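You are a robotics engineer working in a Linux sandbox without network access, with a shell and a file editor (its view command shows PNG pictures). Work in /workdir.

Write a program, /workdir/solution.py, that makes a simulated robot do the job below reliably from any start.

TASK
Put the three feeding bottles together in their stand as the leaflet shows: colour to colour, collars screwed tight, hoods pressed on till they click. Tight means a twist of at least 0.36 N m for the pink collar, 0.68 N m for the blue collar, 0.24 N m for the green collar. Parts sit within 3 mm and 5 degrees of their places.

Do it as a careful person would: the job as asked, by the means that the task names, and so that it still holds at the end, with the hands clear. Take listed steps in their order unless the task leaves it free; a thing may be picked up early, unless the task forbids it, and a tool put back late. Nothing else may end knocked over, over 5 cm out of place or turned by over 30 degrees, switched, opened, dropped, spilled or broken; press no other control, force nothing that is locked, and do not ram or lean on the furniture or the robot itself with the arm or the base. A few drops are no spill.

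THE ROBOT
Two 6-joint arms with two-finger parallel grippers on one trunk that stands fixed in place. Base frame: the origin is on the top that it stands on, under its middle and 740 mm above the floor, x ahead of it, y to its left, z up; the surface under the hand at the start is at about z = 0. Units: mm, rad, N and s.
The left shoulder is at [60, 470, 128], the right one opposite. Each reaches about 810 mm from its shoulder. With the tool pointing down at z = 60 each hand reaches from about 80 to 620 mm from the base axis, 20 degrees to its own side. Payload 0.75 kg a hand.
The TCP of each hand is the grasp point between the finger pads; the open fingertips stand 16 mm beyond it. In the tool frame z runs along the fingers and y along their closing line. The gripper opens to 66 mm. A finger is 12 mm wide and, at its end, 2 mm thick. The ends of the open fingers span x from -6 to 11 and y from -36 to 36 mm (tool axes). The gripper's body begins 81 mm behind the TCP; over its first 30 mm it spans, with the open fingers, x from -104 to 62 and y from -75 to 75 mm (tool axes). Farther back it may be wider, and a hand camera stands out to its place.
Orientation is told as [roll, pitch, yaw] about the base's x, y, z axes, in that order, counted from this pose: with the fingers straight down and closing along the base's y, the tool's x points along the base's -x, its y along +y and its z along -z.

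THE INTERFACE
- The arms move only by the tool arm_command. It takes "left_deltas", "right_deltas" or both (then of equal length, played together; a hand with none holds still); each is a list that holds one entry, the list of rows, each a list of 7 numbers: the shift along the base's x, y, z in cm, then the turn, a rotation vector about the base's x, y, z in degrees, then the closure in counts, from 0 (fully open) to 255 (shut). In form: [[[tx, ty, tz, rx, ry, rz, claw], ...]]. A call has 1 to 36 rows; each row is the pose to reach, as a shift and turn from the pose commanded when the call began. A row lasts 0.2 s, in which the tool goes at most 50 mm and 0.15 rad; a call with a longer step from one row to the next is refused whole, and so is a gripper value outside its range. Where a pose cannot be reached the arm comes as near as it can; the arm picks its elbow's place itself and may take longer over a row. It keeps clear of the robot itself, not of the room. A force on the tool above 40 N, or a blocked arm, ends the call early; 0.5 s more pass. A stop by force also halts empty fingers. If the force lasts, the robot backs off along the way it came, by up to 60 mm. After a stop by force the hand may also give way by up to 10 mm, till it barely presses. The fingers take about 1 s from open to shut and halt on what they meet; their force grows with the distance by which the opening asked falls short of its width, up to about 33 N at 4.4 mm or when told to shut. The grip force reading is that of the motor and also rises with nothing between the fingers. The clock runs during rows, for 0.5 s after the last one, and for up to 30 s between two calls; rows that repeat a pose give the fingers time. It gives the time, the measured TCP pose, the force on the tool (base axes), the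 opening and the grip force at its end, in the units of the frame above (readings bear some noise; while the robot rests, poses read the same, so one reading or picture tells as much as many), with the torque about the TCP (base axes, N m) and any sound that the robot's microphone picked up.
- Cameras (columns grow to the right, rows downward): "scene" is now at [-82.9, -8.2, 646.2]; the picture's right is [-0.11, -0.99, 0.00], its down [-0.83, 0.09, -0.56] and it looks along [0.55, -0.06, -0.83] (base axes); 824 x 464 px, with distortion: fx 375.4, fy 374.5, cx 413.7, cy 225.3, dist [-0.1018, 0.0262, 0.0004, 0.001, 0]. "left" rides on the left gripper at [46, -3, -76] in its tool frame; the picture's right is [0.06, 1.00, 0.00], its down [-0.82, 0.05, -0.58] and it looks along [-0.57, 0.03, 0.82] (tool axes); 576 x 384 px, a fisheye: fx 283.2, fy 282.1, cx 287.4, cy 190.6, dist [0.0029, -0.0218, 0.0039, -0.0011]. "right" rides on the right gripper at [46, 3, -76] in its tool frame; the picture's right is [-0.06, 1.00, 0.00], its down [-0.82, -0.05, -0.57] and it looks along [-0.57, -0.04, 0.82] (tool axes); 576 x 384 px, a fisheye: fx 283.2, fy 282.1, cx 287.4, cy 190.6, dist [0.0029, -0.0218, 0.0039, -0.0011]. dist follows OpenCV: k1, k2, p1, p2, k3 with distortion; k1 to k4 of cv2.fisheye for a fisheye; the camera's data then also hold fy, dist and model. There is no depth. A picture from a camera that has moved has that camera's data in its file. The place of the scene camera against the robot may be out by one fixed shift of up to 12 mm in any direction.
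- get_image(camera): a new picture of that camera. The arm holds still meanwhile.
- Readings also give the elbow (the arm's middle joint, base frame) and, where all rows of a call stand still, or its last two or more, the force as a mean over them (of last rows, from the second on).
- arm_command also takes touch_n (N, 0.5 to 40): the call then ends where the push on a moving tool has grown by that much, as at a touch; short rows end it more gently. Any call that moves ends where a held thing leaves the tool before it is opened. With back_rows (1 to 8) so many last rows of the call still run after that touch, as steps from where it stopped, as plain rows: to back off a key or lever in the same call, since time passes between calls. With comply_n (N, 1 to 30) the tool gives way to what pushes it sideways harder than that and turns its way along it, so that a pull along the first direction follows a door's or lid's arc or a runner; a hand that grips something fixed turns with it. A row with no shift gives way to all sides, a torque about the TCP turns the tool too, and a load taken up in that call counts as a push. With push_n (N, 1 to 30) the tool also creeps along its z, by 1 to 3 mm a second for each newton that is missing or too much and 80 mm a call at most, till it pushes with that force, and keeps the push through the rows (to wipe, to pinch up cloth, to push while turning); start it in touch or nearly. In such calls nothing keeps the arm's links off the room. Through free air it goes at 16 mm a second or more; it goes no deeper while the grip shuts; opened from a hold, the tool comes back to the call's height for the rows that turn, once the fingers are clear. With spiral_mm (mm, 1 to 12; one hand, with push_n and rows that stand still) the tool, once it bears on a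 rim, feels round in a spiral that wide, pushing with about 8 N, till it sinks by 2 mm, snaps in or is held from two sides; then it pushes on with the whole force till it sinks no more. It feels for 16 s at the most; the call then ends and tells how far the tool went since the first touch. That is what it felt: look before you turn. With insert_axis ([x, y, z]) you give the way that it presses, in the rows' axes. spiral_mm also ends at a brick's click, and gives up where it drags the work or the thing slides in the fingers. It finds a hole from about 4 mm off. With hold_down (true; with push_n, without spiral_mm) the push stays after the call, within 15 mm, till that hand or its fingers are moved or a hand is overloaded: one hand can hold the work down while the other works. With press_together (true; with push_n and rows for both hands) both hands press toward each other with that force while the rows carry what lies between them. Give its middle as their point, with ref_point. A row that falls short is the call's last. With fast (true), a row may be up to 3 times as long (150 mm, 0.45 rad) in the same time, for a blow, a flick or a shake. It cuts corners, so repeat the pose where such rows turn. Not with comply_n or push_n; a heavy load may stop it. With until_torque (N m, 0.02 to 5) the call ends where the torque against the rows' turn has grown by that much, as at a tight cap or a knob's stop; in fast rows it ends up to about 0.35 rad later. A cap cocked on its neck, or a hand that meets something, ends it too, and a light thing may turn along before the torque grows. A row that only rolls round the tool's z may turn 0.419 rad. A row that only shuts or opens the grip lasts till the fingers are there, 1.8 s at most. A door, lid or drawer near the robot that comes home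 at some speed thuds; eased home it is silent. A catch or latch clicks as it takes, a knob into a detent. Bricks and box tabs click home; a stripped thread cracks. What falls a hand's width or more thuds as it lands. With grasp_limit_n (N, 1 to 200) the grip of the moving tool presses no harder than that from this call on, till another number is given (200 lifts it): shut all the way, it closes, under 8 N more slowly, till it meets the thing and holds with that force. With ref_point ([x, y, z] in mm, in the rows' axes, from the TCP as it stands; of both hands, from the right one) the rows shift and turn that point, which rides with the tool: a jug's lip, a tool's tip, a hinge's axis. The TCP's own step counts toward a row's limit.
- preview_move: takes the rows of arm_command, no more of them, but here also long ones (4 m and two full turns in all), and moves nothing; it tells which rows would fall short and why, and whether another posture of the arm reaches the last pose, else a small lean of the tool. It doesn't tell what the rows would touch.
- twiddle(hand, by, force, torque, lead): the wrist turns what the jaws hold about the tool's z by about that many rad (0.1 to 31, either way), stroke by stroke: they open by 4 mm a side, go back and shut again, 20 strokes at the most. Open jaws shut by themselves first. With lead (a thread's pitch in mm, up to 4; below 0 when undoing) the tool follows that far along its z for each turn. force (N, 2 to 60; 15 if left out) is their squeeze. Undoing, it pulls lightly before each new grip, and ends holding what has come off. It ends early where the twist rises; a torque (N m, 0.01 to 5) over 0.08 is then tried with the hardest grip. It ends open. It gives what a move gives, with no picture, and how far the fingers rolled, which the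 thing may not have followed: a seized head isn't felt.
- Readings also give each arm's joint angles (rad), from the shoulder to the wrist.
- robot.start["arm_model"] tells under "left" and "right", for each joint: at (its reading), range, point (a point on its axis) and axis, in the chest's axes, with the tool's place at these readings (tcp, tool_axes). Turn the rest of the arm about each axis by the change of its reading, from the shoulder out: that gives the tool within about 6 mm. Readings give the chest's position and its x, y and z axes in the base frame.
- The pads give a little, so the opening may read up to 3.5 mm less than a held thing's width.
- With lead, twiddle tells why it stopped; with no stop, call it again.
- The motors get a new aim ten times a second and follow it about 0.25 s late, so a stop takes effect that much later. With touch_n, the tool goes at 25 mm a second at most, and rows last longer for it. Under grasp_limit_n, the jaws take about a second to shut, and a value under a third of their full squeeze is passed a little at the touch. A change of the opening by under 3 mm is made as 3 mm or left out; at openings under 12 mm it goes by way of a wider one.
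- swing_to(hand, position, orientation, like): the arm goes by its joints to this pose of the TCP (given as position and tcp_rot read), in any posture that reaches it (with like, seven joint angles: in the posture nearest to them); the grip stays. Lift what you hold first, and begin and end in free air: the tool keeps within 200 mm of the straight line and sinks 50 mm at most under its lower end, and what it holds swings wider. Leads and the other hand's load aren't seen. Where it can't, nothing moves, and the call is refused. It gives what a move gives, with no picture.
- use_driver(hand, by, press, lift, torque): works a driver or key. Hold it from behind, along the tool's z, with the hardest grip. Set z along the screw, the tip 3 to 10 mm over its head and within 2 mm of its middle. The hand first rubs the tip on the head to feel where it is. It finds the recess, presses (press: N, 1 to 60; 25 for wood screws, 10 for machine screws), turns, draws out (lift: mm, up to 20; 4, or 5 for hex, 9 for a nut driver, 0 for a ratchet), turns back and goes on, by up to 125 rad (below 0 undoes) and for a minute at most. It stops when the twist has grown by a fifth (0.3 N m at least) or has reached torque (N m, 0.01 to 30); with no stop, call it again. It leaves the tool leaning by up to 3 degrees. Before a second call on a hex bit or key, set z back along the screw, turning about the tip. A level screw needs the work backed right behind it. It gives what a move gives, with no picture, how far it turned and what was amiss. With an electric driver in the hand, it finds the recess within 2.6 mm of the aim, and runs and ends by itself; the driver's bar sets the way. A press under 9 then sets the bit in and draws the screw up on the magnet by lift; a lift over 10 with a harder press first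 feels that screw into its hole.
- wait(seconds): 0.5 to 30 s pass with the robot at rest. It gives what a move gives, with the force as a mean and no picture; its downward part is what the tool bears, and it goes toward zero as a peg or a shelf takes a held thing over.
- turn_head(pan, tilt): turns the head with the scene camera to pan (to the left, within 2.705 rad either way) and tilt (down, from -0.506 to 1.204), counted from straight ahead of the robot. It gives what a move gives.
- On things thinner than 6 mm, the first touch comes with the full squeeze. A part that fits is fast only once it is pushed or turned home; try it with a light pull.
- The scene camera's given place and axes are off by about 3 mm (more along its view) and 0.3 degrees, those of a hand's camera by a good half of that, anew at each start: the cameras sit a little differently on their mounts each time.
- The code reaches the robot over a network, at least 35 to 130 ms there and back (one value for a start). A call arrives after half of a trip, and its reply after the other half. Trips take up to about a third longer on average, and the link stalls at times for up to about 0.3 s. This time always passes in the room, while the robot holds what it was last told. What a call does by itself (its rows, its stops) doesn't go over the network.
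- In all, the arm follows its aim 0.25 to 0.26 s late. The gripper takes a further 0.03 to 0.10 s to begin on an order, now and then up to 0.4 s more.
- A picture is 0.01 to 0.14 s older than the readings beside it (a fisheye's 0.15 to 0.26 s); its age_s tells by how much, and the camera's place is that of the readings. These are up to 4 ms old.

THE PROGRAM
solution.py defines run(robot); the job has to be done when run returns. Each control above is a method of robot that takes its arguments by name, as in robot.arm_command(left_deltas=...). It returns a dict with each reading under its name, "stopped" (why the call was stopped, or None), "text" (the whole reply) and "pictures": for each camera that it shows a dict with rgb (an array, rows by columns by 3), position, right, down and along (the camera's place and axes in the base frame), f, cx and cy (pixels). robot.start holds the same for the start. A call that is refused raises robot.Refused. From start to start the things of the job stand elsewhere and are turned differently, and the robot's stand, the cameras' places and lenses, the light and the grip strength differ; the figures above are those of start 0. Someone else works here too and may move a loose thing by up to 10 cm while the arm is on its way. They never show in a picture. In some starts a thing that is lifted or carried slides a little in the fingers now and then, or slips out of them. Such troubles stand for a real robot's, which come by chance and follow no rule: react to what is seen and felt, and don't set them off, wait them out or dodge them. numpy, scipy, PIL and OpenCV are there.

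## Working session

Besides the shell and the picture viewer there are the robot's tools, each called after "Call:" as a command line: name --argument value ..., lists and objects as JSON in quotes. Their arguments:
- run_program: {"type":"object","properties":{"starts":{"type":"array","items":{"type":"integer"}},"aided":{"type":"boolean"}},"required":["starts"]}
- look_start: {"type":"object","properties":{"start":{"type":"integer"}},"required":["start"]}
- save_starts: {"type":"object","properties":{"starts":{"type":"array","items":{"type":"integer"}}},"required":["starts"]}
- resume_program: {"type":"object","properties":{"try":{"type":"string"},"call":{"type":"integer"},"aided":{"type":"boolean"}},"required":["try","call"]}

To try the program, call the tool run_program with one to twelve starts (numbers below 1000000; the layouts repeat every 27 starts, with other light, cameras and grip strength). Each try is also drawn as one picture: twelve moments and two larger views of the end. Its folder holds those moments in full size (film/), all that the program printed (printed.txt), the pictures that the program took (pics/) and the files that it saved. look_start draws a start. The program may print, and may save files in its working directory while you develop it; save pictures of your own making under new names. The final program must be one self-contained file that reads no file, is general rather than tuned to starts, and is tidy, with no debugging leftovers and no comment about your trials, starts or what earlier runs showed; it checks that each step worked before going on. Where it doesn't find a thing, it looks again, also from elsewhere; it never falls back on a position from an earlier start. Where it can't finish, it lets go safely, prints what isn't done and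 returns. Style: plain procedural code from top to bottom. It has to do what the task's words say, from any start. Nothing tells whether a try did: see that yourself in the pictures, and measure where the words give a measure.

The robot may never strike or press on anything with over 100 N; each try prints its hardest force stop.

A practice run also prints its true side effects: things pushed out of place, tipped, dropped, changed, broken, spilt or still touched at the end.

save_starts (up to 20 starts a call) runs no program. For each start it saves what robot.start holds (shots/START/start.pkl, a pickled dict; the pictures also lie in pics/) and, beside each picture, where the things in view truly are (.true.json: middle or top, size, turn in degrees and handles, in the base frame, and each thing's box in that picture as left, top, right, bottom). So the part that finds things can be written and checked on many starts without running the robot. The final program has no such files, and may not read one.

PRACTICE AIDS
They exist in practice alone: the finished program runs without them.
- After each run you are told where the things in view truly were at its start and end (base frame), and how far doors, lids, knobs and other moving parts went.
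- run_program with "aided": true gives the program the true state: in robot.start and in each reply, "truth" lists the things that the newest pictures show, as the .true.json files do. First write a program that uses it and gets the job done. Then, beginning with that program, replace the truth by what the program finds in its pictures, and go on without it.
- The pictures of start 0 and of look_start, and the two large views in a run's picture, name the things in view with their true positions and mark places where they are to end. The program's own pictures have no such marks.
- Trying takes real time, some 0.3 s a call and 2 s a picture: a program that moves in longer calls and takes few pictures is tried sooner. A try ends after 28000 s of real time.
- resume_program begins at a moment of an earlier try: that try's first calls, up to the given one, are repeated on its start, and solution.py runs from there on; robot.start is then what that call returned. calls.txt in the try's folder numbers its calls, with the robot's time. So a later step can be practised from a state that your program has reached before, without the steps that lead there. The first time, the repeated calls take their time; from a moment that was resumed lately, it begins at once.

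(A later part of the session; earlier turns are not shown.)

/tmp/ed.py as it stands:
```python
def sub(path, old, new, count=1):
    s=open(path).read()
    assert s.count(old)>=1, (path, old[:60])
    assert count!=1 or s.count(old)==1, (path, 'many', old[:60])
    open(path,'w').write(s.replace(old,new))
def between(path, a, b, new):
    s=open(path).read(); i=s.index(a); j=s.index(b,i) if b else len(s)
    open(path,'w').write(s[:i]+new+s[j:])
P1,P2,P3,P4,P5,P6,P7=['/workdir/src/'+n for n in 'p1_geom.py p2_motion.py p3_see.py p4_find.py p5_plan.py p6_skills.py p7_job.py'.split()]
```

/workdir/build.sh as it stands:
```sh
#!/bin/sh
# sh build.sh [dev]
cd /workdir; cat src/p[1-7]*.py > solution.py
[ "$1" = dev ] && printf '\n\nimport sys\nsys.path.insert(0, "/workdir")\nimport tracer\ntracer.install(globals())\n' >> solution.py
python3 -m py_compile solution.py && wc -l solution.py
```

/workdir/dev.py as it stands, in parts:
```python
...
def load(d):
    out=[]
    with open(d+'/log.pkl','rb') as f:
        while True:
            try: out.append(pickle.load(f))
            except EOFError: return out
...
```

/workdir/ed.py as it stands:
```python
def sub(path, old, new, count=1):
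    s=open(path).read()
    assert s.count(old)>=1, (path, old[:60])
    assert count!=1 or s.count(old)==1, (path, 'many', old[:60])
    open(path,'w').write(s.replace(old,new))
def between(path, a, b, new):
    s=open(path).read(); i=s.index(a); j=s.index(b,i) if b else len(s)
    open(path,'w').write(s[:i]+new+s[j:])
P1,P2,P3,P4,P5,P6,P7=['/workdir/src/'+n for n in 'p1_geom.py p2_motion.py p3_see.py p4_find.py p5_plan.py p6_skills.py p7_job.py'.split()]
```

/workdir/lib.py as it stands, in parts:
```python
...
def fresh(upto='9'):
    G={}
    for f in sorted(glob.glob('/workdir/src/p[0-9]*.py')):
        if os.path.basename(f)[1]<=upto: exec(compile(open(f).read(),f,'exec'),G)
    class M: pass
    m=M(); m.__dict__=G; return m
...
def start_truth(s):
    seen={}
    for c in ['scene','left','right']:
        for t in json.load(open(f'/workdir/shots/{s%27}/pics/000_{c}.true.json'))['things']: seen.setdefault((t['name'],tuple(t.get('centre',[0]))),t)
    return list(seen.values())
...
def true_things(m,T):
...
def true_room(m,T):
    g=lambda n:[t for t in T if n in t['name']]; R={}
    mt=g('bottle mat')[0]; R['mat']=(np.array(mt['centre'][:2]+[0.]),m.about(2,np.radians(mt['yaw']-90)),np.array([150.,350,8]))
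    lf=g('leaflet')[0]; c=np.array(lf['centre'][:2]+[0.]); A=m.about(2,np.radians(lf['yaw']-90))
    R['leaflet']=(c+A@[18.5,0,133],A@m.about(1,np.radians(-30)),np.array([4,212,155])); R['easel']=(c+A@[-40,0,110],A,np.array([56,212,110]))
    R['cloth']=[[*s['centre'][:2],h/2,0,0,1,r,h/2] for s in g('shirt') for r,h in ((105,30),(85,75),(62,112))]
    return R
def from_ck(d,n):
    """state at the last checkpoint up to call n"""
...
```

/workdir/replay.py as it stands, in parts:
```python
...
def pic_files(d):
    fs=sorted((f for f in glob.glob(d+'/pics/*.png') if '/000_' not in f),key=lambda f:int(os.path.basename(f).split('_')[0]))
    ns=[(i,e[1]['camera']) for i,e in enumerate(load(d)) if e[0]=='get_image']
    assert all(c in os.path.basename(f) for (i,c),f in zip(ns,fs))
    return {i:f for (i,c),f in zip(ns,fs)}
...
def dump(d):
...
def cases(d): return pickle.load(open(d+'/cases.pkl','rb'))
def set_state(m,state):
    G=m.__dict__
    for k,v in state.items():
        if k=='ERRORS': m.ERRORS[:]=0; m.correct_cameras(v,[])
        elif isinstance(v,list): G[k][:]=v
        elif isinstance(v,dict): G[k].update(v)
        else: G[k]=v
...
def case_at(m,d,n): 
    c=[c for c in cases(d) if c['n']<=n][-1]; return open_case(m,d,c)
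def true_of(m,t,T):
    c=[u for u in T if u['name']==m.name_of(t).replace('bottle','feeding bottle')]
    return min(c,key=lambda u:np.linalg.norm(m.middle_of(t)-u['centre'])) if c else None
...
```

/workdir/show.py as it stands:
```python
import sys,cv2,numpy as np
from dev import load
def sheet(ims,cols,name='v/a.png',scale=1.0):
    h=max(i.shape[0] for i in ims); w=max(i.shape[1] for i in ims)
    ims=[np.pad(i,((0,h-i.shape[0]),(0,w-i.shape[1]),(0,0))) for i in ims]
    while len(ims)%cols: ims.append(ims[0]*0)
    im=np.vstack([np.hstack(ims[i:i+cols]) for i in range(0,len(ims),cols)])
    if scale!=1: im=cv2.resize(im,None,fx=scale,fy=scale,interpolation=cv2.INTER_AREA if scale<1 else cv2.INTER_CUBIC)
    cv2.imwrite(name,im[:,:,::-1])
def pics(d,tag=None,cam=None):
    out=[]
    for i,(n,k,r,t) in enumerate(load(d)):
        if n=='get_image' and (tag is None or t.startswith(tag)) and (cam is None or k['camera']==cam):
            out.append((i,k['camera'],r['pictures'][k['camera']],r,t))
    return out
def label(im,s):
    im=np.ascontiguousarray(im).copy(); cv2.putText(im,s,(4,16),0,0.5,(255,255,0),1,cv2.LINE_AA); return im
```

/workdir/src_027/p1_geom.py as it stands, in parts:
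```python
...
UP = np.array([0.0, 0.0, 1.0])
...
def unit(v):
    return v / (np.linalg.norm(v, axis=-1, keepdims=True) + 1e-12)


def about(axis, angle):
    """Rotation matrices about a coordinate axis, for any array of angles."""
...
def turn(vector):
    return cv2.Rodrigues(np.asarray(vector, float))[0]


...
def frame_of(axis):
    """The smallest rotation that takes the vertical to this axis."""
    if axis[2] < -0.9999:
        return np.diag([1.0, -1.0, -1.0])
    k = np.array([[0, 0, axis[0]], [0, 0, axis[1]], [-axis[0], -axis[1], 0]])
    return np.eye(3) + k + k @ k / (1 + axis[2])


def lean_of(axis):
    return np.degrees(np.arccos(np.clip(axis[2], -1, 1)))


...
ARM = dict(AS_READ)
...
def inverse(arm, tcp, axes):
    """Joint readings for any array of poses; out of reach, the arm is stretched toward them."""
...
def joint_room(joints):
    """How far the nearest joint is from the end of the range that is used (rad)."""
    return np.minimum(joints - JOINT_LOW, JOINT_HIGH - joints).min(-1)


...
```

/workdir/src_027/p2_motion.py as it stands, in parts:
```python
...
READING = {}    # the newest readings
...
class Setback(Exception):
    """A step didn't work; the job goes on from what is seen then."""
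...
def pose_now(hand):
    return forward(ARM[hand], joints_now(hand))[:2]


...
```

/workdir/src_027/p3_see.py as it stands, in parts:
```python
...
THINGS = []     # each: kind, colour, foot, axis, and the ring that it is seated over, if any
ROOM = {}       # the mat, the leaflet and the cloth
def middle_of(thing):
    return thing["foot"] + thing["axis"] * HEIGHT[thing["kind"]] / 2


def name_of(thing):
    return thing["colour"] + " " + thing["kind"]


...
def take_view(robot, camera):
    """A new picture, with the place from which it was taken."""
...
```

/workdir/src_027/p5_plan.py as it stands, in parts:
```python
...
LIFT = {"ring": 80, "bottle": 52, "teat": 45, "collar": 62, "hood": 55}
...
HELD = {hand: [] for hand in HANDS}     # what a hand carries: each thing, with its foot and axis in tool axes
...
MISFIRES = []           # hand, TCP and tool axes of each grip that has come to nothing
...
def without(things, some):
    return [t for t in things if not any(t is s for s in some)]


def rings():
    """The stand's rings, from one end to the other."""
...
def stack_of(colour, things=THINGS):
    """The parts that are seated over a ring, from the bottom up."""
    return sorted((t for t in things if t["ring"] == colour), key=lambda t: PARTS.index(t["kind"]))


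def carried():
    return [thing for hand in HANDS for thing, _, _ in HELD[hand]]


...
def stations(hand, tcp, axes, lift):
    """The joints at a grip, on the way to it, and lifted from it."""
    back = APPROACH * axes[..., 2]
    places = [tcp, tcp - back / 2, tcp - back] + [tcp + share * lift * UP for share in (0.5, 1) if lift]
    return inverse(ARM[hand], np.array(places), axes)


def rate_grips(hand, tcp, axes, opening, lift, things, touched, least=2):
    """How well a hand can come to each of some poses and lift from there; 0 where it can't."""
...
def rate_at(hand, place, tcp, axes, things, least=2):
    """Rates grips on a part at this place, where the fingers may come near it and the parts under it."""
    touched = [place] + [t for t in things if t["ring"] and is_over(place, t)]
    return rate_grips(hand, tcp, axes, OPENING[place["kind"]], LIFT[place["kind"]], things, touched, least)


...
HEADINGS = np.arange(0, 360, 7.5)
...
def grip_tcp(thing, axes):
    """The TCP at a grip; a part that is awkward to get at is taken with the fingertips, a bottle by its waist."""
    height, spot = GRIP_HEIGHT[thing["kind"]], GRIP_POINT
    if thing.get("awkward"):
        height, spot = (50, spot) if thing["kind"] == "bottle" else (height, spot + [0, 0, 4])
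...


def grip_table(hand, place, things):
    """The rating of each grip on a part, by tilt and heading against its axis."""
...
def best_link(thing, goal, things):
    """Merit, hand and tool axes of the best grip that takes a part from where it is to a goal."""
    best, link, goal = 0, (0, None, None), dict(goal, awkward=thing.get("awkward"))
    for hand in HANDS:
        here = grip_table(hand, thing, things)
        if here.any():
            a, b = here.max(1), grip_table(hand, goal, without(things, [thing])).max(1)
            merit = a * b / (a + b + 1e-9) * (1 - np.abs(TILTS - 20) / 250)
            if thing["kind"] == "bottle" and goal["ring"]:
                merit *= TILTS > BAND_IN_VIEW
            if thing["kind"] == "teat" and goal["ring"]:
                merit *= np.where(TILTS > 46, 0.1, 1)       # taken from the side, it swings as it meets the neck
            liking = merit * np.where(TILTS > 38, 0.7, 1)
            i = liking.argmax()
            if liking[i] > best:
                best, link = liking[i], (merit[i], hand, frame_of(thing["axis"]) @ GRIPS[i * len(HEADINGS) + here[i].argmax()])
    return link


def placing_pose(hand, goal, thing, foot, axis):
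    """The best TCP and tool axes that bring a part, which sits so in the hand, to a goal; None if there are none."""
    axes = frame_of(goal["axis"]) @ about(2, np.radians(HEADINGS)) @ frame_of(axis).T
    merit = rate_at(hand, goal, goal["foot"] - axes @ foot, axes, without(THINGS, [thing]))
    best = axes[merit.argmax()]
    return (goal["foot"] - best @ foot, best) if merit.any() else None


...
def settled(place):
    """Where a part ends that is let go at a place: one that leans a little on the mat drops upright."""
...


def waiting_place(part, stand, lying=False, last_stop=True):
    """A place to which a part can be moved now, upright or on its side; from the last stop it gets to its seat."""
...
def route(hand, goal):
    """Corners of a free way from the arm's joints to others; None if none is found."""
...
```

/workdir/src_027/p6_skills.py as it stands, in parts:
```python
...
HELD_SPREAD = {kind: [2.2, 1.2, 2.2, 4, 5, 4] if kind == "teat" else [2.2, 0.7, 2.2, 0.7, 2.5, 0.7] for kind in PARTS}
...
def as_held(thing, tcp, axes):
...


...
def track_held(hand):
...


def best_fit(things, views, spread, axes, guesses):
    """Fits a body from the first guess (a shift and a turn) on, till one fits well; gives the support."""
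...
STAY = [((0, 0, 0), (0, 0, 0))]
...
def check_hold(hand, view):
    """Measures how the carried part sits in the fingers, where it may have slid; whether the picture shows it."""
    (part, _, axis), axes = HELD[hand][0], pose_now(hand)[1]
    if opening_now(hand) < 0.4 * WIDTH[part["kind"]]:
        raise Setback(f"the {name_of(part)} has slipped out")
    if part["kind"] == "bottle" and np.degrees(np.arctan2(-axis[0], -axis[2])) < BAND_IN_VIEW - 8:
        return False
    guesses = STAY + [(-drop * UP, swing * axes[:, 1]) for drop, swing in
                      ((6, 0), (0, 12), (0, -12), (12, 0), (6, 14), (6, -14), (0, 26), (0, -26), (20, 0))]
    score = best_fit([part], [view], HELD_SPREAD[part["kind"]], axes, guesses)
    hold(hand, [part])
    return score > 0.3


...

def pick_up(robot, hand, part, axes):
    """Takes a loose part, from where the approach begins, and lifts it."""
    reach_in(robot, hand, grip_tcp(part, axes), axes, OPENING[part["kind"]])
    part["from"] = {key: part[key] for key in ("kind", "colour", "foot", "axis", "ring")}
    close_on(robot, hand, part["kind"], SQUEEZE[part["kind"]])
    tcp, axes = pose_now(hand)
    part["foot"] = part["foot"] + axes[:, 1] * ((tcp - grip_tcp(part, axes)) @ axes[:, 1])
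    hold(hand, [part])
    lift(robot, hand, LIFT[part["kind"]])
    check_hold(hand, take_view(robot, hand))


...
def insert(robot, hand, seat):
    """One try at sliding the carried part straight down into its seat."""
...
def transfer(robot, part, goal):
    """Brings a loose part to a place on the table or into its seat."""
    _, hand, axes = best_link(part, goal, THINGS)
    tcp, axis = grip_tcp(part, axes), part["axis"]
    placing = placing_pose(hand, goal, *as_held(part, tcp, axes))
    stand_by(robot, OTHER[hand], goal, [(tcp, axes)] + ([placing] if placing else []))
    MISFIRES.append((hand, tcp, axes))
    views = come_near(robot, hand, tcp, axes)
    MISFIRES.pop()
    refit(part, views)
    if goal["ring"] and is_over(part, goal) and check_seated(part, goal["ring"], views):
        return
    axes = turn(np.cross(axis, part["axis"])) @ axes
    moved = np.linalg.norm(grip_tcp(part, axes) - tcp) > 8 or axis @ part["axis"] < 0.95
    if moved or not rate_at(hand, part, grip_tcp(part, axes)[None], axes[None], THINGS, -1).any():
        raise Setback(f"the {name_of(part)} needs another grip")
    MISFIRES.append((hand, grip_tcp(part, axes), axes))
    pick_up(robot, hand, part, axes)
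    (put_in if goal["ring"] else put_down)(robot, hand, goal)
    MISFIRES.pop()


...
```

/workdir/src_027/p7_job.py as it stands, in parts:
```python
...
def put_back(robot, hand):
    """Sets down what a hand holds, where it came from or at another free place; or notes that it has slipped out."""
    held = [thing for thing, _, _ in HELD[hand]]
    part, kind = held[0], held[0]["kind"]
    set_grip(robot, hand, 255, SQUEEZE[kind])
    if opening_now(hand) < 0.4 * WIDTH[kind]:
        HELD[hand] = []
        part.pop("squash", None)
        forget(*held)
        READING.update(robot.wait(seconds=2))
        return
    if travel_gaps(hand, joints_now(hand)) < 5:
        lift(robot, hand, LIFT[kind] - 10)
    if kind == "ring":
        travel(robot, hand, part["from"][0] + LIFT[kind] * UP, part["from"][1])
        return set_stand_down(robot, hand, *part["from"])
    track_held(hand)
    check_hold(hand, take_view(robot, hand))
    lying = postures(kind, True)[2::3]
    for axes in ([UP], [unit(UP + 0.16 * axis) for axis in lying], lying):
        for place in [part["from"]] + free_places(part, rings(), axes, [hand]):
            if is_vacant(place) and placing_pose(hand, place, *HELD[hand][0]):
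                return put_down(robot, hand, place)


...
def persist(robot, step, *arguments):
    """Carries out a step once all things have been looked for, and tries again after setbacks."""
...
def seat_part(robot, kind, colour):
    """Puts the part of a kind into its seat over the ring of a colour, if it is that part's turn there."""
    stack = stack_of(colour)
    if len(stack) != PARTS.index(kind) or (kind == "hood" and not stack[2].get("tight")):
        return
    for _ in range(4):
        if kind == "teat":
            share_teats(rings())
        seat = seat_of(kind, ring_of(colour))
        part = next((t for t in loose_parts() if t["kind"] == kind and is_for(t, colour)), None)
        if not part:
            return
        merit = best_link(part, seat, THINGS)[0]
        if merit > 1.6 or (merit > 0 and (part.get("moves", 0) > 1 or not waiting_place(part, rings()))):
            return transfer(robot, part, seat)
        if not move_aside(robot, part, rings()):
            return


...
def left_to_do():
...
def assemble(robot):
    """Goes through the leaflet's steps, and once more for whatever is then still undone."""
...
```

```bash
cd /workdir && cat > t77.py <<'EOF'
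from lib import *
from replay import set_state
np.set_printoptions(precision=2,suppress=True,linewidth=200)
m=fresh()
for d in ('411','429','426'):
    for o in pickle.load(open(f'runs/027_start{d}/hover.pkl','rb')):
        if not o['none']: continue
        st,goal=pickle.loads(o['state']); set_state(m,st); hand=o['hand']; thing,foot,axis=m.HELD[hand][0]
        print(d,o['n'],hand,m.name_of(thing),goal['foot'],'tilt',np.degrees(np.arctan2(-axis[0],-axis[2])),np.degrees(axis[1]))
        H=np.arange(0,360,1.5)
        axes=m.frame_of(goal['axis'])@m.about(2,np.radians(H))@m.frame_of(axis).T
        tcp=goal['foot']-axes@foot; things=m.without(m.THINGS,[thing])
        J=m.stations(hand,tcp,axes,m.LIFT[goal['kind']]); room=m.joint_room(J)
        for least in (2,0,-1,-2):
            r=m.rate_at(hand,goal,tcp,axes,things,least); print('  least',least,H[r>0],r[r>0])
        k=np.argsort(-room.min(0))[:1]; print('  best room',H[k],room[:,k].T,J[:,k[0]][[0,2,4]])
EOF
OMP_NUM_THREADS=1 python3 t77.py
```

```text
411 41 right green collar [ 495.00 -330.00    8.00] tilt 22.02464573650698 -0.291043422454193
  least 2 [] []
  least 0 [ 15.00  16.50  18.00  19.50  21.00  22.50  24.00  25.50  27.00  28.50  30.00  31.50  33.00  34.50  36.00  37.50  39.00  40.50  42.00  43.50  45.00  46.50  48.00  49.50  51.00  52.50  54.00  55.50
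  57.00  58.50  60.00  61.50  63.00  64.50  66.00  67.50  69.00  70.50  72.00  73.50  75.00  76.50  78.00  79.50  81.00  82.50  84.00  85.50  87.00  88.50  90.00  91.50  93.00  94.50  96.00  97.50
  99.00 100.50 102.00 132.00 133.50 135.00 136.50 138.00 139.50 141.00 142.50 144.00 145.50 147.00 148.50 150.00 151.50] [11.09 12.23 12.23 12.23 12.23 12.23 12.23 12.23 12.23 12.23 12.23 12.23 12.23 12.23 12.23 12.23 12.23 12.23 12.23 12.23 12.23 12.23 12.23 12.23 12.23 12.23 12.23 12.23 12.23 12.23 12.23 12.23 12.23
 12.23 12.23 12.23 12.23 12.23 12.23 12.23 12.23 12.23 12.23 12.23 12.23 12.23 12.23 12.23 12.23 12.23 12.23 12.23 12.23 12.23 12.23 12.23 12.23 10.77  8.28  8.33  9.97 10.83 10.79 11.14 11.83 12.23
 12.23 12.23 12.23 12.23 12.23 12.06 11.44]
  least -1 [ 13.50  15.00  16.50  18.00  19.50  21.00  22.50  24.00  25.50  27.00  28.50  30.00  31.50  33.00  34.50  36.00  37.50  39.00  40.50  42.00  43.50  45.00  46.50  48.00  49.50  51.00  52.50  54.00
  55.50  57.00  58.50  60.00  61.50  63.00  64.50  66.00  67.50  69.00  70.50  72.00  73.50  75.00  76.50  78.00  79.50  81.00  82.50  84.00  85.50  87.00  88.50  90.00  91.50  93.00  94.50  96.00
  97.50  99.00 100.50 102.00 103.50 129.00 130.50 132.00 133.50 135.00 136.50 138.00 139.50 141.00 142.50 144.00 145.50 147.00 148.50 150.00 151.50 153.00] [ 7.50 11.09 12.23 12.23 12.23 12.23 12.23 12.23 12.23 12.23 12.23 12.23 12.23 12.23 12.23 12.23 12.23 12.23 12.23 12.23 12.23 12.23 12.23 12.23 12.23 12.23 12.23 12.23 12.23 12.23 12.23 12.23 12.23
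 12.23 12.23 12.23 12.23 12.23 12.23 12.23 12.23 12.23 12.23 12.23 12.23 12.23 12.23 12.23 12.23 12.23 12.23 12.23 12.23 12.23 12.23 12.23 12.23 12.23 10.77  8.28  7.50  7.50  7.50  8.33  9.97 10.83
 10.79 11.14 11.83 12.23 12.23 12.23 12.23 12.23 12.23 12.23 11.69  6.57]
  least -2 [ 12.00  13.50  15.00  16.50  18.00  19.50  21.00  22.50  24.00  25.50  27.00  28.50  30.00  31.50  33.00  34.50  36.00  37.50  39.00  40.50  42.00  43.50  45.00  46.50  48.00  49.50  51.00  52.50
  54.00  55.50  57.00  58.50  60.00  61.50  63.00  64.50  66.00  67.50  69.00  70.50  72.00  73.50  75.00  76.50  78.00  79.50  81.00  82.50  84.00  85.50  87.00  88.50  90.00  91.50  93.00  94.50
  96.00  97.50  99.00 100.50 102.00 103.50 105.00 127.50 129.00 130.50 132.00 133.50 135.00 136.50 138.00 139.50 141.00 142.50 144.00 145.50 147.00 148.50 150.00 151.50 153.00 154.50] [ 7.50  7.50 11.09 12.23 12.23 12.23 12.23 12.23 12.23 12.23 12.23 12.23 12.23 12.23 12.23 12.23 12.23 12.23 12.23 12.23 12.23 12.23 12.23 12.23 12.23 12.23 12.23 12.23 12.23 12.23 12.23 12.23 12.23
 12.23 12.23 12.23 12.23 12.23 12.23 12.23 12.23 12.23 12.23 12.23 12.23 12.23 12.23 12.23 12.23 12.23 12.23 12.23 12.23 12.23 12.23 12.23 12.23 12.23 12.23 10.77  8.28  7.50  7.50  7.50  7.50  7.50
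  8.33  9.97 10.83 10.79 11.14 11.83 12.23 12.23 12.23 12.23 12.23 12.23 12.23 11.94  6.82  6.32]
  best room [307.50] [[0.74 0.80 0.85 0.79 0.84]] [[ 0.51  0.45  1.68 -0.54  0.97  1.64]
 [ 0.57  0.34  1.62 -0.50  1.15  1.61]
 [ 0.51  0.36  1.61 -0.50  1.12  1.56]]
411 223 right latex teat [462.29  59.46 137.64] tilt 37.21569832293251 0.1674462010629897
  least 2 [] []
  least 0 [51.00 52.50 54.00 55.50 57.00] [16.29 16.76 16.98 16.97 16.72]
  least -1 [48.00 49.50 51.00 52.50 54.00 55.50 57.00 58.50] [14.68 15.78 16.54 17.01 17.23 17.22 16.97 16.49]
  least -2 [46.50 48.00 49.50 51.00 52.50 54.00 55.50 57.00 58.50 60.00] [13.39 14.93 16.03 16.79 17.26 17.48 17.47 17.22 16.74 15.99]
  best room [54.00] [[ 0.25  0.35  0.42  0.14 -0.01]] [[ 0.95  0.75  0.75 -0.07  0.97  0.00]
 [ 0.95  0.54  0.92 -0.07  1.01 -0.00]
 [ 0.95  0.81  0.49 -0.07  1.18  0.00]]
429 255 left blue collar [461.30 -58.10 136.88] tilt 29.97905204876393 0.7413390999700311
  least 2 [] []
  least 0 [] []
  least -1 [] []
  least -2 [] []
  best room [0.00] [[-0.28 -0.28 -0.28 -0.28 -0.28]] [[ 1.03  1.03  0.22 -0.38  1.57  0.97]
 [ 1.08  0.94  0.22 -0.40  1.68  0.97]
 [ 1.03  0.95  0.22 -0.38  1.65  0.93]]
426 570 left green hood [523.81 -47.19 146.15] tilt 61.15074541931755 0.18829741637576003
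  least 2 [] []
  least 0 [273.00 274.50 276.00] [4.80 4.41 3.42]
  least -1 [273.00 274.50 276.00 277.50] [5.05 4.66 3.67 4.81]
  least -2 [273.00 274.50 276.00 277.50 279.00] [5.30 4.91 3.92 5.06 6.14]
  best room [288.00] [[0.39 0.40 0.42 0.44 0.39]] [[ 0.70  0.72  1.03  0.94  0.61 -1.13]
 [ 0.63  0.50  1.31  1.04  0.64 -1.27]
 [ 0.70  0.70  0.89  0.79  0.72 -0.93]]
426 594 left green hood [526.53 -48.44 145.94] tilt 61.48535213795834 0.6896982103533058
  least 2 [276.00] [7.21]
  least 0 [276.00 277.50 279.00] [7.71 6.52 4.33]
  least -1 [276.00 277.50 279.00] [7.96 6.77 4.58]
  least -2 [276.00 277.50 279.00 280.50] [8.21 7.02 4.83 5.34]
  best room [336.00] [[0.38 0.38 0.39 0.43 0.36]] [[ 0.97  0.73  1.01 -0.90  0.60  1.07]
 [ 1.03  0.50  1.30 -1.01  0.61  1.22]
 [ 0.97  0.71  0.86 -0.74  0.71  0.87]]
426 617 left green hood [526.47 -48.86 145.54] tilt 60.298204838984056 0.23860035178673078
  least 2 [276.00] [6.46]
  least 0 [276.00 277.50] [6.96 5.61]
  least -1 [276.00 277.50 279.00] [7.21 5.86 3.70]
  least -2 [276.00 277.50 279.00 280.50] [7.46 6.11 3.95 5.08]
  best room [334.50] [[0.37 0.37 0.39 0.43 0.36]] [[ 0.96  0.72  1.01 -0.84  0.59  1.02]
 [ 1.02  0.49  1.30 -0.95  0.61  1.16]
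 [ 0.96  0.70  0.86 -0.69  0.72  0.83]]
```

```bash
cd /workdir && cat > /tmp/e.py <<'EOF'
from ed import *
sub(P5,'''    axes = frame_of(goal["axis"]) @ about(2, np.radians(HEADINGS)) @ frame_of(axis).T
    merit = rate_at(hand, goal, goal["foot"] - axes @ foot, axes, without(THINGS, [thing]))
    best = axes[merit.argmax()]
    return (goal["foot"] - best @ foot, best) if merit.any() else None
''','''    axes = frame_of(goal["axis"]) @ about(2, np.radians(np.arange(0, 360, 2.5))) @ frame_of(axis).T
    tcp = goal["foot"] - axes @ foot
    for least in (2, -1):
        merit = rate_at(hand, goal, tcp, axes, without(THINGS, [thing]), least)
        if merit.any():
            return tcp[merit.argmax()], axes[merit.argmax()]
    return None
''')
sub(P6,'''[(tcp, axes)] + ([placing] if placing else []))''','''[(tcp, axes), placing])''')
sub(P6,'''    pick_up(robot, hand, part, axes)
    (put_in if''','''    pick_up(robot, hand, part, axes)
    part["placing"] = (hand, *placing)
    (put_in if''')
sub(P7,'''    track_held(hand)
    check_hold(hand, take_view(robot, hand))
    lying =''','''    if "placing" in part:
        MISFIRES.append(part.pop("placing"))
        part["returned"] = True
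    track_held(hand)
    check_hold(hand, take_view(robot, hand))
    lying =''')
sub(P7,'''        if merit > 1.6 or (merit > 0 and (part.get("moves", 0) > 1 or not waiting_place(part, rings()))):
''','''        enough = 4 if part.get("returned") else 1.6
        if merit > enough or (merit > 0 and (part.get("moves", 0) > 1 or not waiting_place(part, rings()))):
''')
EOF
PYTHONPATH=. python3 /tmp/e.py && cat > t78.py <<'EOF'
import replay,sys
from replay import *
d=sys.argv[1]; last=int(sys.argv[2])
old=replay.load
replay.load=lambda d:old(d)[:last+1]
pf=pic_files.__wrapped__
replay.load=old; pic_files(d); replay.load=lambda d:old(d)[:last+1]
dump(d)
EOF
OMP_NUM_THREADS=1 python3 t78.py runs/027_start427 92; python3 - <<'EOF'
import sys; sys.path.insert(0,'/workdir')
from replay import *
for c in cases('/workdir/runs/027_start427'): print(c['n'],c['hand'],c['by'])
EOF
ls runs/027_start427/pics | sed -n 30,60p
```

```text
runs/027_start427 12 93 93
35 scene ['look_around', 'attempt', 'persist', 'assemble', 'run', 'dump']
39 right ['look', 'come_near', 'carry_stand', 'set_up_stand', 'attempt', 'persist']
46 right ['look', 'carry_stand', 'set_up_stand', 'attempt', 'persist', 'assemble']
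52 right ['look', 'set_stand_down', 'carry_stand', 'set_up_stand', 'attempt', 'persist']
57 left ['look', 'come_near', 'transfer', 'seat_part', 'attempt', 'persist']
64 left ['put_back', 'attempt', 'recover', 'attempt', 'persist', 'assemble']
67 left ['look', 'sight', 'hover_over', 'put_down', 'put_back', 'attempt']
73 left ['put_back', 'attempt', 'recover', 'attempt', 'persist', 'assemble']
76 left ['look', 'sight', 'hover_over', 'put_down', 'put_back', 'attempt']
83 left ['look', 'put_down', 'put_back', 'attempt', 'recover', 'attempt']
87 left ['look', 'come_near', 'transfer', 'seat_part', 'attempt', 'persist']
93 left ['pick_up', 'transfer', 'seat_part', 'attempt', 'persist', 'assemble']
022_right.png
025_left.json
025_left.png
026_right.json
026_right.png
029_left.json
029_left.png
030_right.json
030_right.png
032_left.json
032_left.png
033_right.json
033_right.png
036_left.json
036_left.png
037_right.json
037_right.png
041_scene.json
041_scene.png
042_left.json
042_left.png
043_right.json
043_right.png
046_right.json
046_right.png
047_scene.json
047_scene.png
048_left.json
048_left.png
054_right.json
054_right.png
```

```bash
cd /workdir && cat > t79.py <<'EOF'
from replay import *
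from lib import *
np.set_printoptions(precision=1,suppress=True,linewidth=200)
d='runs/027_start427'; m=fresh(); ims=[]
for n in (64,67,73,76):
    V,T=case_at(m,d,n); part=m.HELD['left'][0][0]; m.track_held('left'); tr=true_of(m,part,T)
    axes=m.pose_now('left')[1]; was=dict(part)
    print(n,'truth',tr['centre'],tr['tilt'],'believed',m.middle_of(part))
    for drop in (0,20,26,30,34,38,42):
        part.update(was)
        s=m.best_fit([part],V[:1],m.HELD_SPREAD['bottle'],axes,[(-drop*m.UP,(0,0,0))])
        print('   ',drop,round(s,2),m.middle_of(part)-tr['centre'],m.lean_of(part['axis']))
    ims.append(V[0]['rgb'])
cv2.imwrite('v/a.png',np.vstack([np.hstack(ims[:2]),np.hstack(ims[2:])])[:,:,::-1])
EOF
OMP_NUM_THREADS=1 python3 t79.py
```

```text
64 truth [508.0, 313.0, 72.0] 0 believed [502.9 318.8 111.2]
    0 0.0 [-5.1  5.8 39.2] 0.5461418418928552
    20 0.01 [-5.1  5.8 39.2] 0.5461418418928552
    26 0.09 [-5.1  5.8 39.2] 0.5461418418928552
    30 0.94 [-4.7  5.7  4.3] 3.9708574412786874
    34 1.04 [-4.6  5.8  1.6] 0.6675225945694855
    38 1.07 [-4.6  5.8  1.4] 0.44223335653179924
    42 0.99 [-4.6  5.8 -0.7] 2.3357199703060796
67 truth [508.0, 312.0, 75.0] 1 believed [502.9 318.0 114.0]
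    0 0.01 [-5.1  6.0 39.0] 1.0308455329615598
    20 0.02 [-5.1  6.0 39.0] 1.0308455329615598
    26 0.08 [-5.1  6.0 39.0] 1.0308455329615598
    30 0.82 [-5.8  5.5  5.0] 3.713665121375243
    34 1.05 [-4.7  5.5  1.3] 0.9259893185189729
    38 1.06 [-4.7  5.5  1.1] 0.7343956754196407
    42 0.91 [-4.6  5.6 -0.6] 1.7897965837923053
73 truth [521.0, 312.0, 65.0] 8 believed [527.6 319.2  96.4]
    0 0.0 [ 6.6  7.2 31.4] 8.726539421368791
    20 0.52 [0.5 6.3 9.1] 9.879683514016888
    26 0.52 [1.4 6.4 6.2] 6.076692738327789
    30 0.44 [4.1 6.3 4.5] 5.753350364297777
    34 0.3 [ 6.6  7.2 31.4] 8.726539421368791
    38 0.22 [ 6.6  7.2 31.4] 8.726539421368791
    42 0.13 [ 6.6  7.2 31.4] 8.726539421368791
76 truth [502.0, 313.0, 105.0] 18 believed [503.7 318.8 112.9]
    0 0.63 [0.2 5.6 7.0] 2.41733057613041
    20 0.15 [1.7 5.8 7.9] 0.496073242858918
    26 0.0 [1.7 5.8 7.9] 0.496073242858918
    30 0.0 [1.7 5.8 7.9] 0.496073242858918
    34 0.0 [1.7 5.8 7.9] 0.496073242858918
    38 0.0 [1.7 5.8 7.9] 0.496073242858918
    42 0.0 [1.7 5.8 7.9] 0.496073242858918
```

View /workdir/v/a.png

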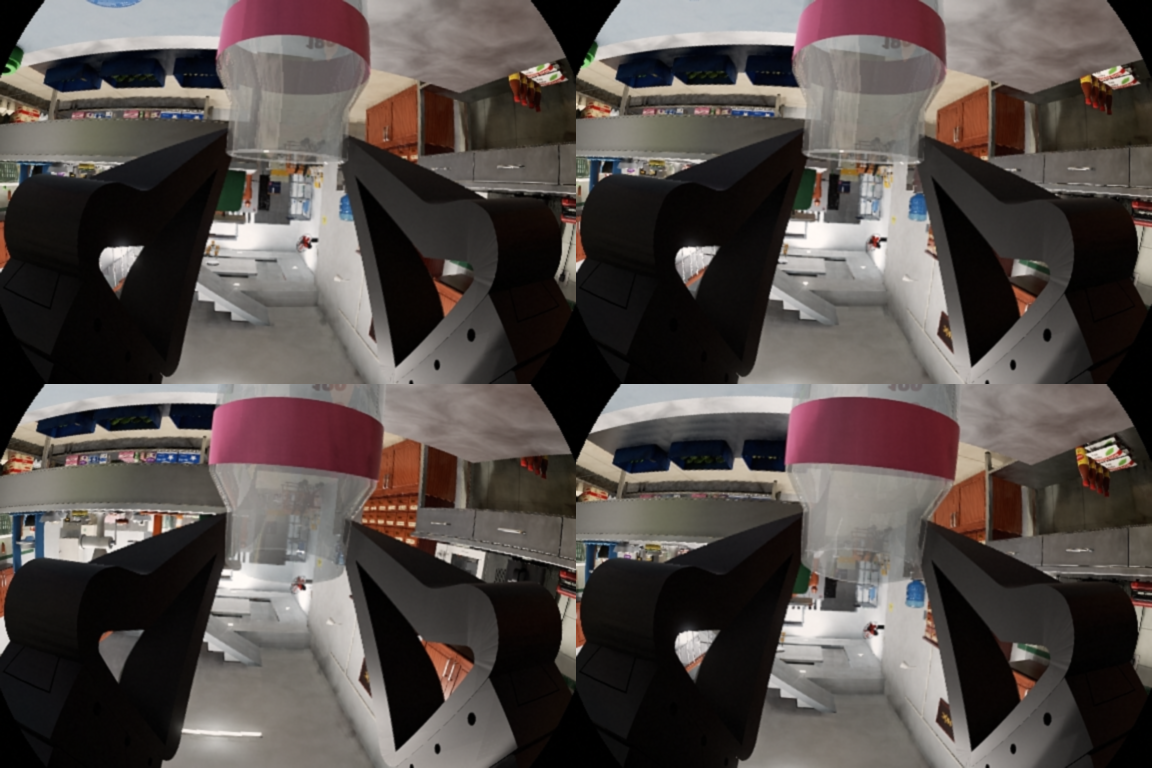

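```bash
cd /workdir && cat > /tmp/e.py <<'EOF'
from ed import *
sub(P6,'''    guesses = STAY + [(-drop * UP, swing * axes[:, 1]) for drop, swing in
                      ((6, 0), (0, 12), (0, -12), (12, 0), (6, 14), (6, -14), (0, 26), (0, -26), (20, 0))]
''','''    slips = [(6, 0), (0, 12), (0, -12), (12, 0), (6, 14), (6, -14), (0, 26), (0, -26), (20, 0)]
    if part["kind"] == "bottle":
        slips += [(34, 0), (27, 0)]     # down to its neck
    guesses = STAY + [(-drop * UP, swing * axes[:, 1]) for drop, swing in slips]
''')
EOF
PYTHONPATH=. python3 /tmp/e.py && cat > t80.py <<'EOF'
from lib import *
from replay import *
np.set_printoptions(precision=2,suppress=True,linewidth=200)
m=fresh()
for d in ('411','429','426'):
    for o in pickle.load(open(f'runs/027_start{d}/hover.pkl','rb')):
        st,goal=pickle.loads(o['state']); set_state(m,st); hand=o['hand']; thing,foot,axis=m.HELD[hand][0]
        t0=time.process_time(); p=m.placing_pose(hand,goal,thing,foot,axis); t=time.process_time()-t0
        if p is None: print(d,o['n'],'none'); continue
        q=m.inverse(m.ARM[hand],p[0]+m.LIFT[goal['kind']]*m.UP,p[1])
        extra=''
        if o['none']:
            extra='WAS NONE route %s'%(None if m.route(hand,q) is None else 'ok')
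            if goal['kind']=='hood':
                seat=goal; straight=p[1]; UP=m.UP
                ahead = m.unit((seat["foot"] - m.ARM[hand]["shoulder"]) * [1, 1, 0])
                hooked = seat["foot"] + (0.45 * 6 + 25 * np.sin(m.HOOK_LEAN)) * UP
                rolls = m.HOOK_LEAN * (ahead + np.linspace(-1.5, 1.5, 13)[:, None] * UP)
                swings = np.array([[m.turn(way * roll) for roll in rolls] for way in (1, -1)])
                joints = m.inverse(m.ARM[hand], hooked - swings @ straight @ foot, swings @ straight)
                effort = np.abs(joints - m.inverse(m.ARM[hand], seat["foot"] - straight @ foot, straight)) @ [1, 6, 0.3, 0, 0, 0]
                swings = swings[[0, 1], effort.argmin(1)]
                extra+=' hook %s'%m.rate_grips(hand, hooked - swings @ straight @ foot, swings @ straight, 53, 0, m.without(m.THINGS, m.carried()), m.stack_of(seat["ring"]), -2)
        print(d,o['n'],m.name_of(thing),'%.2fs'%t,m.rate_at(hand,goal,p[0][None],p[1][None],m.without(m.THINGS,[thing]),-1),extra)
d='runs/027_start427'
V,T=case_at(m,d,64); m.track_held('left'); print(m.check_hold('left',V[0])); part=m.HELD['left'][0][0]; print(m.middle_of(part)-true_of(m,part,T)['centre'], m.placing_pose('left',part['from'],*m.HELD['left'][0]) is not None)
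EOF
OMP_NUM_THREADS=1 python3 t80.py
```

```text
411 41 green collar 0.02s [12.23] WAS NONE route ok
411 43 green collar 0.02s [15.11] 
411 62 pink collar 0.01s [20.87] 
411 84 latex teat 0.01s [29.96] 
411 121 pink bottle 0.01s [29.96] 
411 148 blue bottle 0.01s [14.47] 
411 174 green bottle 0.01s [20.49] 
411 201 latex teat 0.01s [29.96] 
411 223 latex teat 0.01s [17.25] WAS NONE route ok
411 225 latex teat 0.01s [29.96] 
429 41 latex teat 0.01s [12.68] 
429 79 pink bottle 0.01s [29.96] 
429 103 blue bottle 0.01s [29.96] 
429 129 green bottle 0.01s [29.96] 
429 155 latex teat 0.01s [29.96] 
429 177 latex teat 0.01s [29.96] 
429 202 latex teat 0.01s [29.96] 
429 227 pink collar 0.01s [24.73] 
429 251 blue collar 0.01s [26.31] 
429 255 none
429 258 blue collar 0.01s [29.96] 
426 59 pink bottle 0.01s [29.96] 
426 87 blue bottle 0.01s [29.96] 
426 110 green bottle 0.01s [27.15] 
426 141 latex teat 0.02s [29.96] 
426 167 latex teat 0.01s [29.08] 
426 190 latex teat 0.01s [29.96] 
426 213 pink collar 0.01s [29.96] 
426 238 blue collar 0.01s [25.25] 
426 263 green collar 0.01s [23.50] 
426 483 pink hood 0.01s [29.96] 
426 525 blue hood 0.01s [17.59] 
426 570 green hood 0.01s [4.81] WAS NONE route ok hook [10.78 21.01]
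426 572 green hood 0.01s [15.50] 
426 594 green hood 0.01s [6.77] WAS NONE route ok hook [13.00 23.68]
426 596 green hood 0.01s [18.47] 
426 617 green hood 0.01s [5.86] WAS NONE route ok hook [12.21 23.80]
426 619 green hood 0.01s [29.96] 
True
[-4.60  5.78  1.63] True
```

```bash
cd /workdir && cat > t81.py <<'EOF'
from lib import *
np.set_printoptions(precision=0,suppress=True,linewidth=200)
m=from_ck('runs/027_start426',561); m.READING['clock']=900; fails=[0]
def transfer(robot,part,goal):
    merit,hand,axes=m.best_link(part,goal,m.THINGS); tilt=np.degrees(np.arccos(-axes[:,2]@part['axis']))
    print(hand,part['foot'],'->',goal['foot'],goal['ring'],'tilt %.0f merit %.1f'%(tilt,merit))
    tcp=m.grip_tcp(part,axes); placing=m.placing_pose(hand,goal,*m.as_held(part,tcp,axes))
    if goal['ring'] and hand=='left':
        m.MISFIRES+= [(hand,tcp,axes),(hand,*placing)]; part['returned']=True
        raise m.Setback('test')
    part.update(goal if goal['ring'] else m.settled(goal),awkward=False,clicked=True)
m.transfer=transfer; m.recover=lambda *a:None
m.persist(None,m.seat_part,'hood','green'); print(m.left_to_do())
EOF
OMP_NUM_THREADS=1 python3 t81.py; sh build.sh dev; sed -n 1,30p fake.py | cut -c1-200
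```

```text
ck 0561
left [380. 178.   8.] -> [524. -47. 146.] green tilt 61 merit 6.1
Setback: test
left [380. 178.   8.] -> [465. 270.   8.] None tilt 23 merit 14.2
left [465. 270.   8.] -> [524. -47. 146.] green tilt 64 merit 4.2
Setback: test
left [465. 270.   8.] -> [524. -47. 146.] green tilt 64 merit 2.4
Setback: test
left [465. 270.   8.] -> [524. -47. 146.] green tilt 64 merit 1.3
Setback: test
left [465. 270.   8.] -> [524. -47. 146.] green tilt 64 merit 0.7
Setback: test
left [465. 270.   8.] -> [524. -47. 146.] green tilt 64 merit 0.4
Setback: test
left [465. 270.   8.] -> [524. -47. 146.] green tilt 64 merit 0.2
Setback: test
["the hood of the green bottle isn't in place"]
2364 solution.py
"""Development only: a crude stand-in for the robot, to exercise the program's logic."""
import sys,os,pickle,importlib.util,numpy as np,cv2
from scipy.spatial.transform import Rotation
from lib import fresh,start_truth,true_things,true_room
RGB={'pink':(225,110,150),'blue':(50,115,200),'green':(70,165,70),'latex':(215,185,125)}
class Fake:
    class Refused(Exception): pass
    def __init__(s,n,trouble=0):
        s.m=m=fresh('5'); s.g=np.random.default_rng(n); T=start_truth(n); s.T=true_things(m,T); m.ROOM.update(true_room(m,T)); s.trouble=trouble
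        st=pickle.load(open(f'/workdir/shots/{n%27}/start.pkl','rb')); s.cam=st['pictures']; m.READING.update(st)
        for h in m.HANDS:
            p,R=m.read_pose(h); cp,cR=m.told_pose(st['pictures'][h]); m.MOUNT[h]=((cp-p)@R,R.T@cR)
        s.err=s.g.normal(size=42)*m.ERROR_SPREAD*0.5; m.correct_cameras(s.err,[])
        s.cmd={h:m.read_pose(h) for h in m.HANDS}; s.q={h:m.inverse(m.AS_READ[h],*s.cmd[h]) for h in m.HANDS}
        s.w={h:66. for h in m.HANDS}; s.claw={h:0 for h in m.HANDS}; s.held={h:None for h in m.HANDS}; s.F={h:np.zeros(3) for h in m.HANDS}; s.tz=0; s.t=0; s.heard=None; s.n=0; s.head=(-0.1,0.98); s.w
        s.start=s.rd(); s.start['pictures']={c:s.get_image(c)['pictures'][c] for c in('scene','left','right')}; s.n=0; os.makedirs('pics',exist_ok=True)
    def rd(s,stopped=None):
        m=s.m; r=dict(stopped=stopped,clock=s.t,pictures={},text='')
        if s.heard: r['heard']=s.heard; s.heard=None
        for h in m.HANDS:
            p,R=m.forward(m.AS_READ[h],s.q[h])[:2]; fix=s.held[h] and s.held[h][0]=='fixed'; tz=s.tz*(1 if s.held[h][1]['kind']=='collar' else -1) if fix else 0
            r.update({h+'_position':list(p.round(1)),h+'_tcp_rot':list(Rotation.from_matrix(R@m.FINGERS_DOWN).as_euler('xyz').round(3)),h+'_joint angles':list(np.insert(s.q[h],2,0).round(3)),
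                h+'_width':s.w[h],h+'_grip_force':0,h+'_force':list(s.F[h]),h+'_ft_torque':[0,0,tz+s.g.normal(0.03,0.02)]})
        return r
    def pose(s,h): return s.m.forward(s.m.ARM[h],s.q[h])[:2]
    def stack(s,c): return s.m.stack_of(c,s.T)
    def rings(s): return [t for t in s.T if t['kind']=='ring']
    def rest_z(s,t):
        """height at which the foot comes to rest here, and the ring"""
        m=s.m
```

```bash
cd /workdir && cat > tq3.py <<'EOF'
"""planning only: the job with teleporting skills; shows how wide the corridor at each seat is"""
from lib import *
np.set_printoptions(precision=0,suppress=True,linewidth=200)
for s in [int(a) for a in sys.argv[1:]] or range(27):
    m=fresh(); T=start_truth(s); m.THINGS[:]=true_things(m,T); m.ROOM.update(true_room(m,T)); t0=time.process_time(); out=[]
    m.READING['clock']=0
    def transfer(robot,part,goal):
        merit,hand,axes=m.best_link(part,goal,m.THINGS); tilt=np.degrees(np.arccos(-axes[:,2]@part['axis']))
        _,foot,axis=m.as_held(part,m.grip_tcp(part,axes),axes)
        A=m.frame_of(goal['axis'])@m.about(2,np.radians(np.arange(0,360,2.5)))@m.frame_of(axis).T
        r=m.rate_at(hand,goal,goal['foot']-A@foot,A,m.without(m.THINGS,[part])); w=2.5*(r>0).sum()
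        if not goal['ring']: out.append('%s>%s'%(hand[0],part['kind'][0]))
        elif merit<6 or w<15: out.append('[%s:%s t%.0f m%.1f w%.0f b%.0f]'%(hand[0],part['kind'][0],tilt,merit,w,r.max()))
        part.update(goal if goal['ring'] else m.settled(goal),awkward=False,clicked=True)
    def carry(robot,goal):
        for r,g in zip(m.rings(),goal): r.update(foot=g['foot'],carried=True)
        out.append('STAND%s'%goal[1]['foot'][:2])
    m.transfer=transfer; m.carry_stand=carry; m.park=m.inspect=lambda *a:None
    m.screw_collar=lambda robot,ring,plan:m.stack_of(ring['colour'])[2].update(tight=True)
    m.assemble(None)
    print(s,'cpu %.0f'%(time.process_time()-t0),' '.join(out),m.left_to_do(),flush=True)
EOF
export OMP_NUM_THREADS=1
python3 tq3.py $(seq 0 2 26) > /tmp/a.log 2>&1 &
python3 tq3.py $(seq 1 2 26) > /tmp/b.log 2>&1 &
wait; cat /tmp/a.log /tmp/b.log | sort -n | tee /tmp/base.log
```

```text
0 cpu 28 r>t r>t STAND[462.  60.] r>t []
1 cpu 28 r>t STAND[462. -60.] [l:h t38 m10.8 w12 b20] []
2 cpu 24 r>b r>t STAND[462. -85.] []
3 cpu 8 STAND[462. -60.] [l:h t38 m10.8 w12 b20] []
4 cpu 53 r>h STAND[462. -35.] []
5 cpu 16 STAND[462. -85.] []
6 cpu 52 l>t r>c STAND[462. -60.] l>c [l:h t61 m5.7 w5 b9] []
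7 cpu 10 STAND[462.  60.] []
8 cpu 61 r>c r>h STAND[462. -35.] []
9 cpu 29 STAND[462. -60.] []
10 cpu 38 l>c STAND[462. -85.] [l:c t58 m7.3 w8 b13] [l:h t61 m7.6 w12 b15] []
11 cpu 32 l>c l>c []
12 cpu 18 STAND[450. -35.] [l:c t58 m8.6 w12 b18] []
13 cpu 23 r>t STAND[462. -85.] []
14 cpu 26 STAND[462.  60.] [r:c t58 m8.7 w12 b18] []
15 cpu 14 STAND[462. -35.] []
16 cpu 38 l>t STAND[462.  35.] [r:b t75 m8.8 w12 b18] [r:c t68 m6.3 w5 b13] []
17 cpu 30 STAND[462. -35.] []
18 cpu 12 STAND[462. -35.] []
19 cpu 37 r>t STAND[462. -60.] [l:h t38 m8.8 w12 b17] []
20 cpu 33 l>t STAND[462.  60.] []
21 cpu 29 STAND[462. -60.] []
22 cpu 23 STAND[ 462. -110.] [l:c t58 m7.7 w12 b17] []
23 cpu 49 r>t STAND[462. -60.] [l:h t38 m10.9 w12 b20] []
24 cpu 31 r>t STAND[462. -60.] [l:h t38 m10.9 w12 b20] []
25 cpu 67 l>t STAND[462. -60.] l>h [l:h t38 m10.9 w12 b20] []
26 cpu 53 r>t STAND[462.  60.] r>t [r:c t58 m8.8 w12 b18] []
```

```bash
cd /workdir && cat > /tmp/e.py <<'EOF'
from ed import *
sub(P5,'''            a, b = here.max(1), grip_table(hand, goal, without(things, [thing])).max(1)
''','''            there = grip_table(hand, goal, without(things, [thing]))
            a, b = here.max(1), (there + np.roll(there, 1, 1)).max(1) / 2       # with some leeway in the heading
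''')
EOF
PYTHONPATH=. python3 /tmp/e.py; export OMP_NUM_THREADS=1
python3 tq3.py $(seq 0 2 26) > /tmp/a.log 2>&1 &
python3 tq3.py $(seq 1 2 26) > /tmp/b.log 2>&1 &
wait; cat /tmp/a.log /tmp/b.log | sort -n | tee /tmp/new.log
```

```text
Still running in the background as job /tmp/bash_jobs.1000/0ef6d5bb4cc0 (pid 8050).
```

```bash
cat /tmp/new.log
```

```text
0 cpu 45 r>t r>t STAND[462.  60.] r>t []
1 cpu 45 r>t STAND[462. -60.] []
2 cpu 37 r>b r>t STAND[462. -85.] []
3 cpu 12 STAND[462. -60.] []
4 cpu 62 r>h STAND[462. -35.] []
5 cpu 22 STAND[462. -85.] []
6 cpu 42 l>t r>c STAND[462.  60.] []
7 cpu 12 STAND[462.  60.] []
8 cpu 67 r>c r>h STAND[462. -35.] []
9 cpu 31 STAND[462. -60.] []
10 cpu 35 l>c STAND[462. -85.] [l:c t58 m4.4 w8 b13] [l:h t61 m4.7 w12 b15] []
11 cpu 38 l>c l>c [l:c t75 m9.2 w12 b21] []
12 cpu 31 r>c STAND[462. -35.] []
13 cpu 24 r>t STAND[462. -85.] []
14 cpu 40 STAND[462.  60.] []
15 cpu 21 STAND[462. -35.] []
16 cpu 62 l>t STAND[450.  35.] [r:c t68 m7.4 w10 b16] []
17 cpu 35 STAND[462. -35.] []
18 cpu 20 STAND[462. -60.] []
19 cpu 44 r>t STAND[462. -60.] []
20 cpu 30 l>t STAND[462.  60.] []
21 cpu 25 STAND[462. -60.] []
22 cpu 21 STAND[ 462. -110.] [l:c t58 m6.7 w12 b17] []
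23 cpu 48 r>t STAND[462. -60.] []
24 cpu 30 r>t STAND[462. -60.] []
25 cpu 60 l>t STAND[462. -60.] l>h []
26 cpu 71 r>t STAND[462.  60.] r>t []
```

```bash
cd /workdir && for k in teat hood collar; do echo $k; grep -h "pick_up .* $k" runs/027_*/out.txt runs/024_*/out.txt runs/022_*/out.txt 2>/dev/null | grep -v "°> axes(tilt xx" | sed -E 's/.*axes\(tilt ([0-9]+).*/\1/' | sort -n | uniq -c | tr '\n' ';'; echo; done; export OMP_NUM_THREADS=1
python3 tq.py 1 3 19 > /tmp/a.log 2>&1 &
python3 tq.py 14 21 10 > /tmp/b.log 2>&1 &
wait; cat /tmp/a.log /tmp/b.log
```

```text
teat
      1 0;      1 17;      1 20;     29 22;     21 23;      2 24;      2 25;      1 26;      1 28;      8 30;      1 32;      1 33;      2 35;      1 36;     25 37;     11 38;      1 40;      2 45;      2 46;      1 50;      3 52;      3 53;      2 54;      1 57;      1 59;      2 60;      2 64;
hood
      1 10;      1 12;      1 14;     12 22;     16 23;      1 27;      1 29;     10 30;      1 31;      1 35;      1 36;      5 37;     16 38;      2 39;      2 40;      2 42;      1 43;      2 44;      8 45;      1 46;      2 47;      2 48;      3 49;      7 50;      2 51;      2 52;      2 54;      5 57;      1 58;      3 60;     14 61;      4 64;
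collar
      1 9;     25 22;      7 23;      1 24;      2 26;      2 27;      1 28;      3 30;      1 34;     25 37;      6 38;      1 40;      1 41;      1 44;      3 45;      1 47;      3 49;      6 50;      2 52;      4 53;      4 54;      3 55;      2 56;      4 57;      5 58;      2 59;      3 60;      2 61;      1 64;
1 cpu 47 r DOWN t [388. -49.]->[ 510. -300.]/0 t23 m15 | STAND | r:t38 m14 | r:t23 m15 | r:t23 m15 []
3 cpu 13 STAND | r:t38 m14 | l:t38 m13 | l:t38 m14 []
19 cpu 51 r DOWN t [ 366. -120.]->[ 555. -330.]/0 t23 m15 | STAND | r:t38 m14 | r:t23 m15 | l:t38 m14 []
14 cpu 42 STAND | l:t38 m14 | r:t38 m13 | r:t38 m14 []
21 cpu 30 STAND | l:t45 m12 | r:t23 m15 | r:t38 m13 []
10 cpu 40 l DOWN c [437. -46.]->[465. 135.]/0 t30 m10 | STAND | r:t23 m15 | r:t23 m15 | r:t30 m13 | l:c58 m4 | l:h61 m5 []
```

```bash
cd /workdir && sh build.sh dev && export OMP_NUM_THREADS=1 && (python3 fake.py 1 21 > /tmp/a.log 2>&1 & python3 fake.py 1 6 > /tmp/b.log 2>&1 & wait); tail -n 12 /tmp/a.log /tmp/b.log | cut -c1-220
```

```text
2365 solution.py
Still running in the background as job /tmp/bash_jobs.1000/6be59141195b (pid 8282).
```

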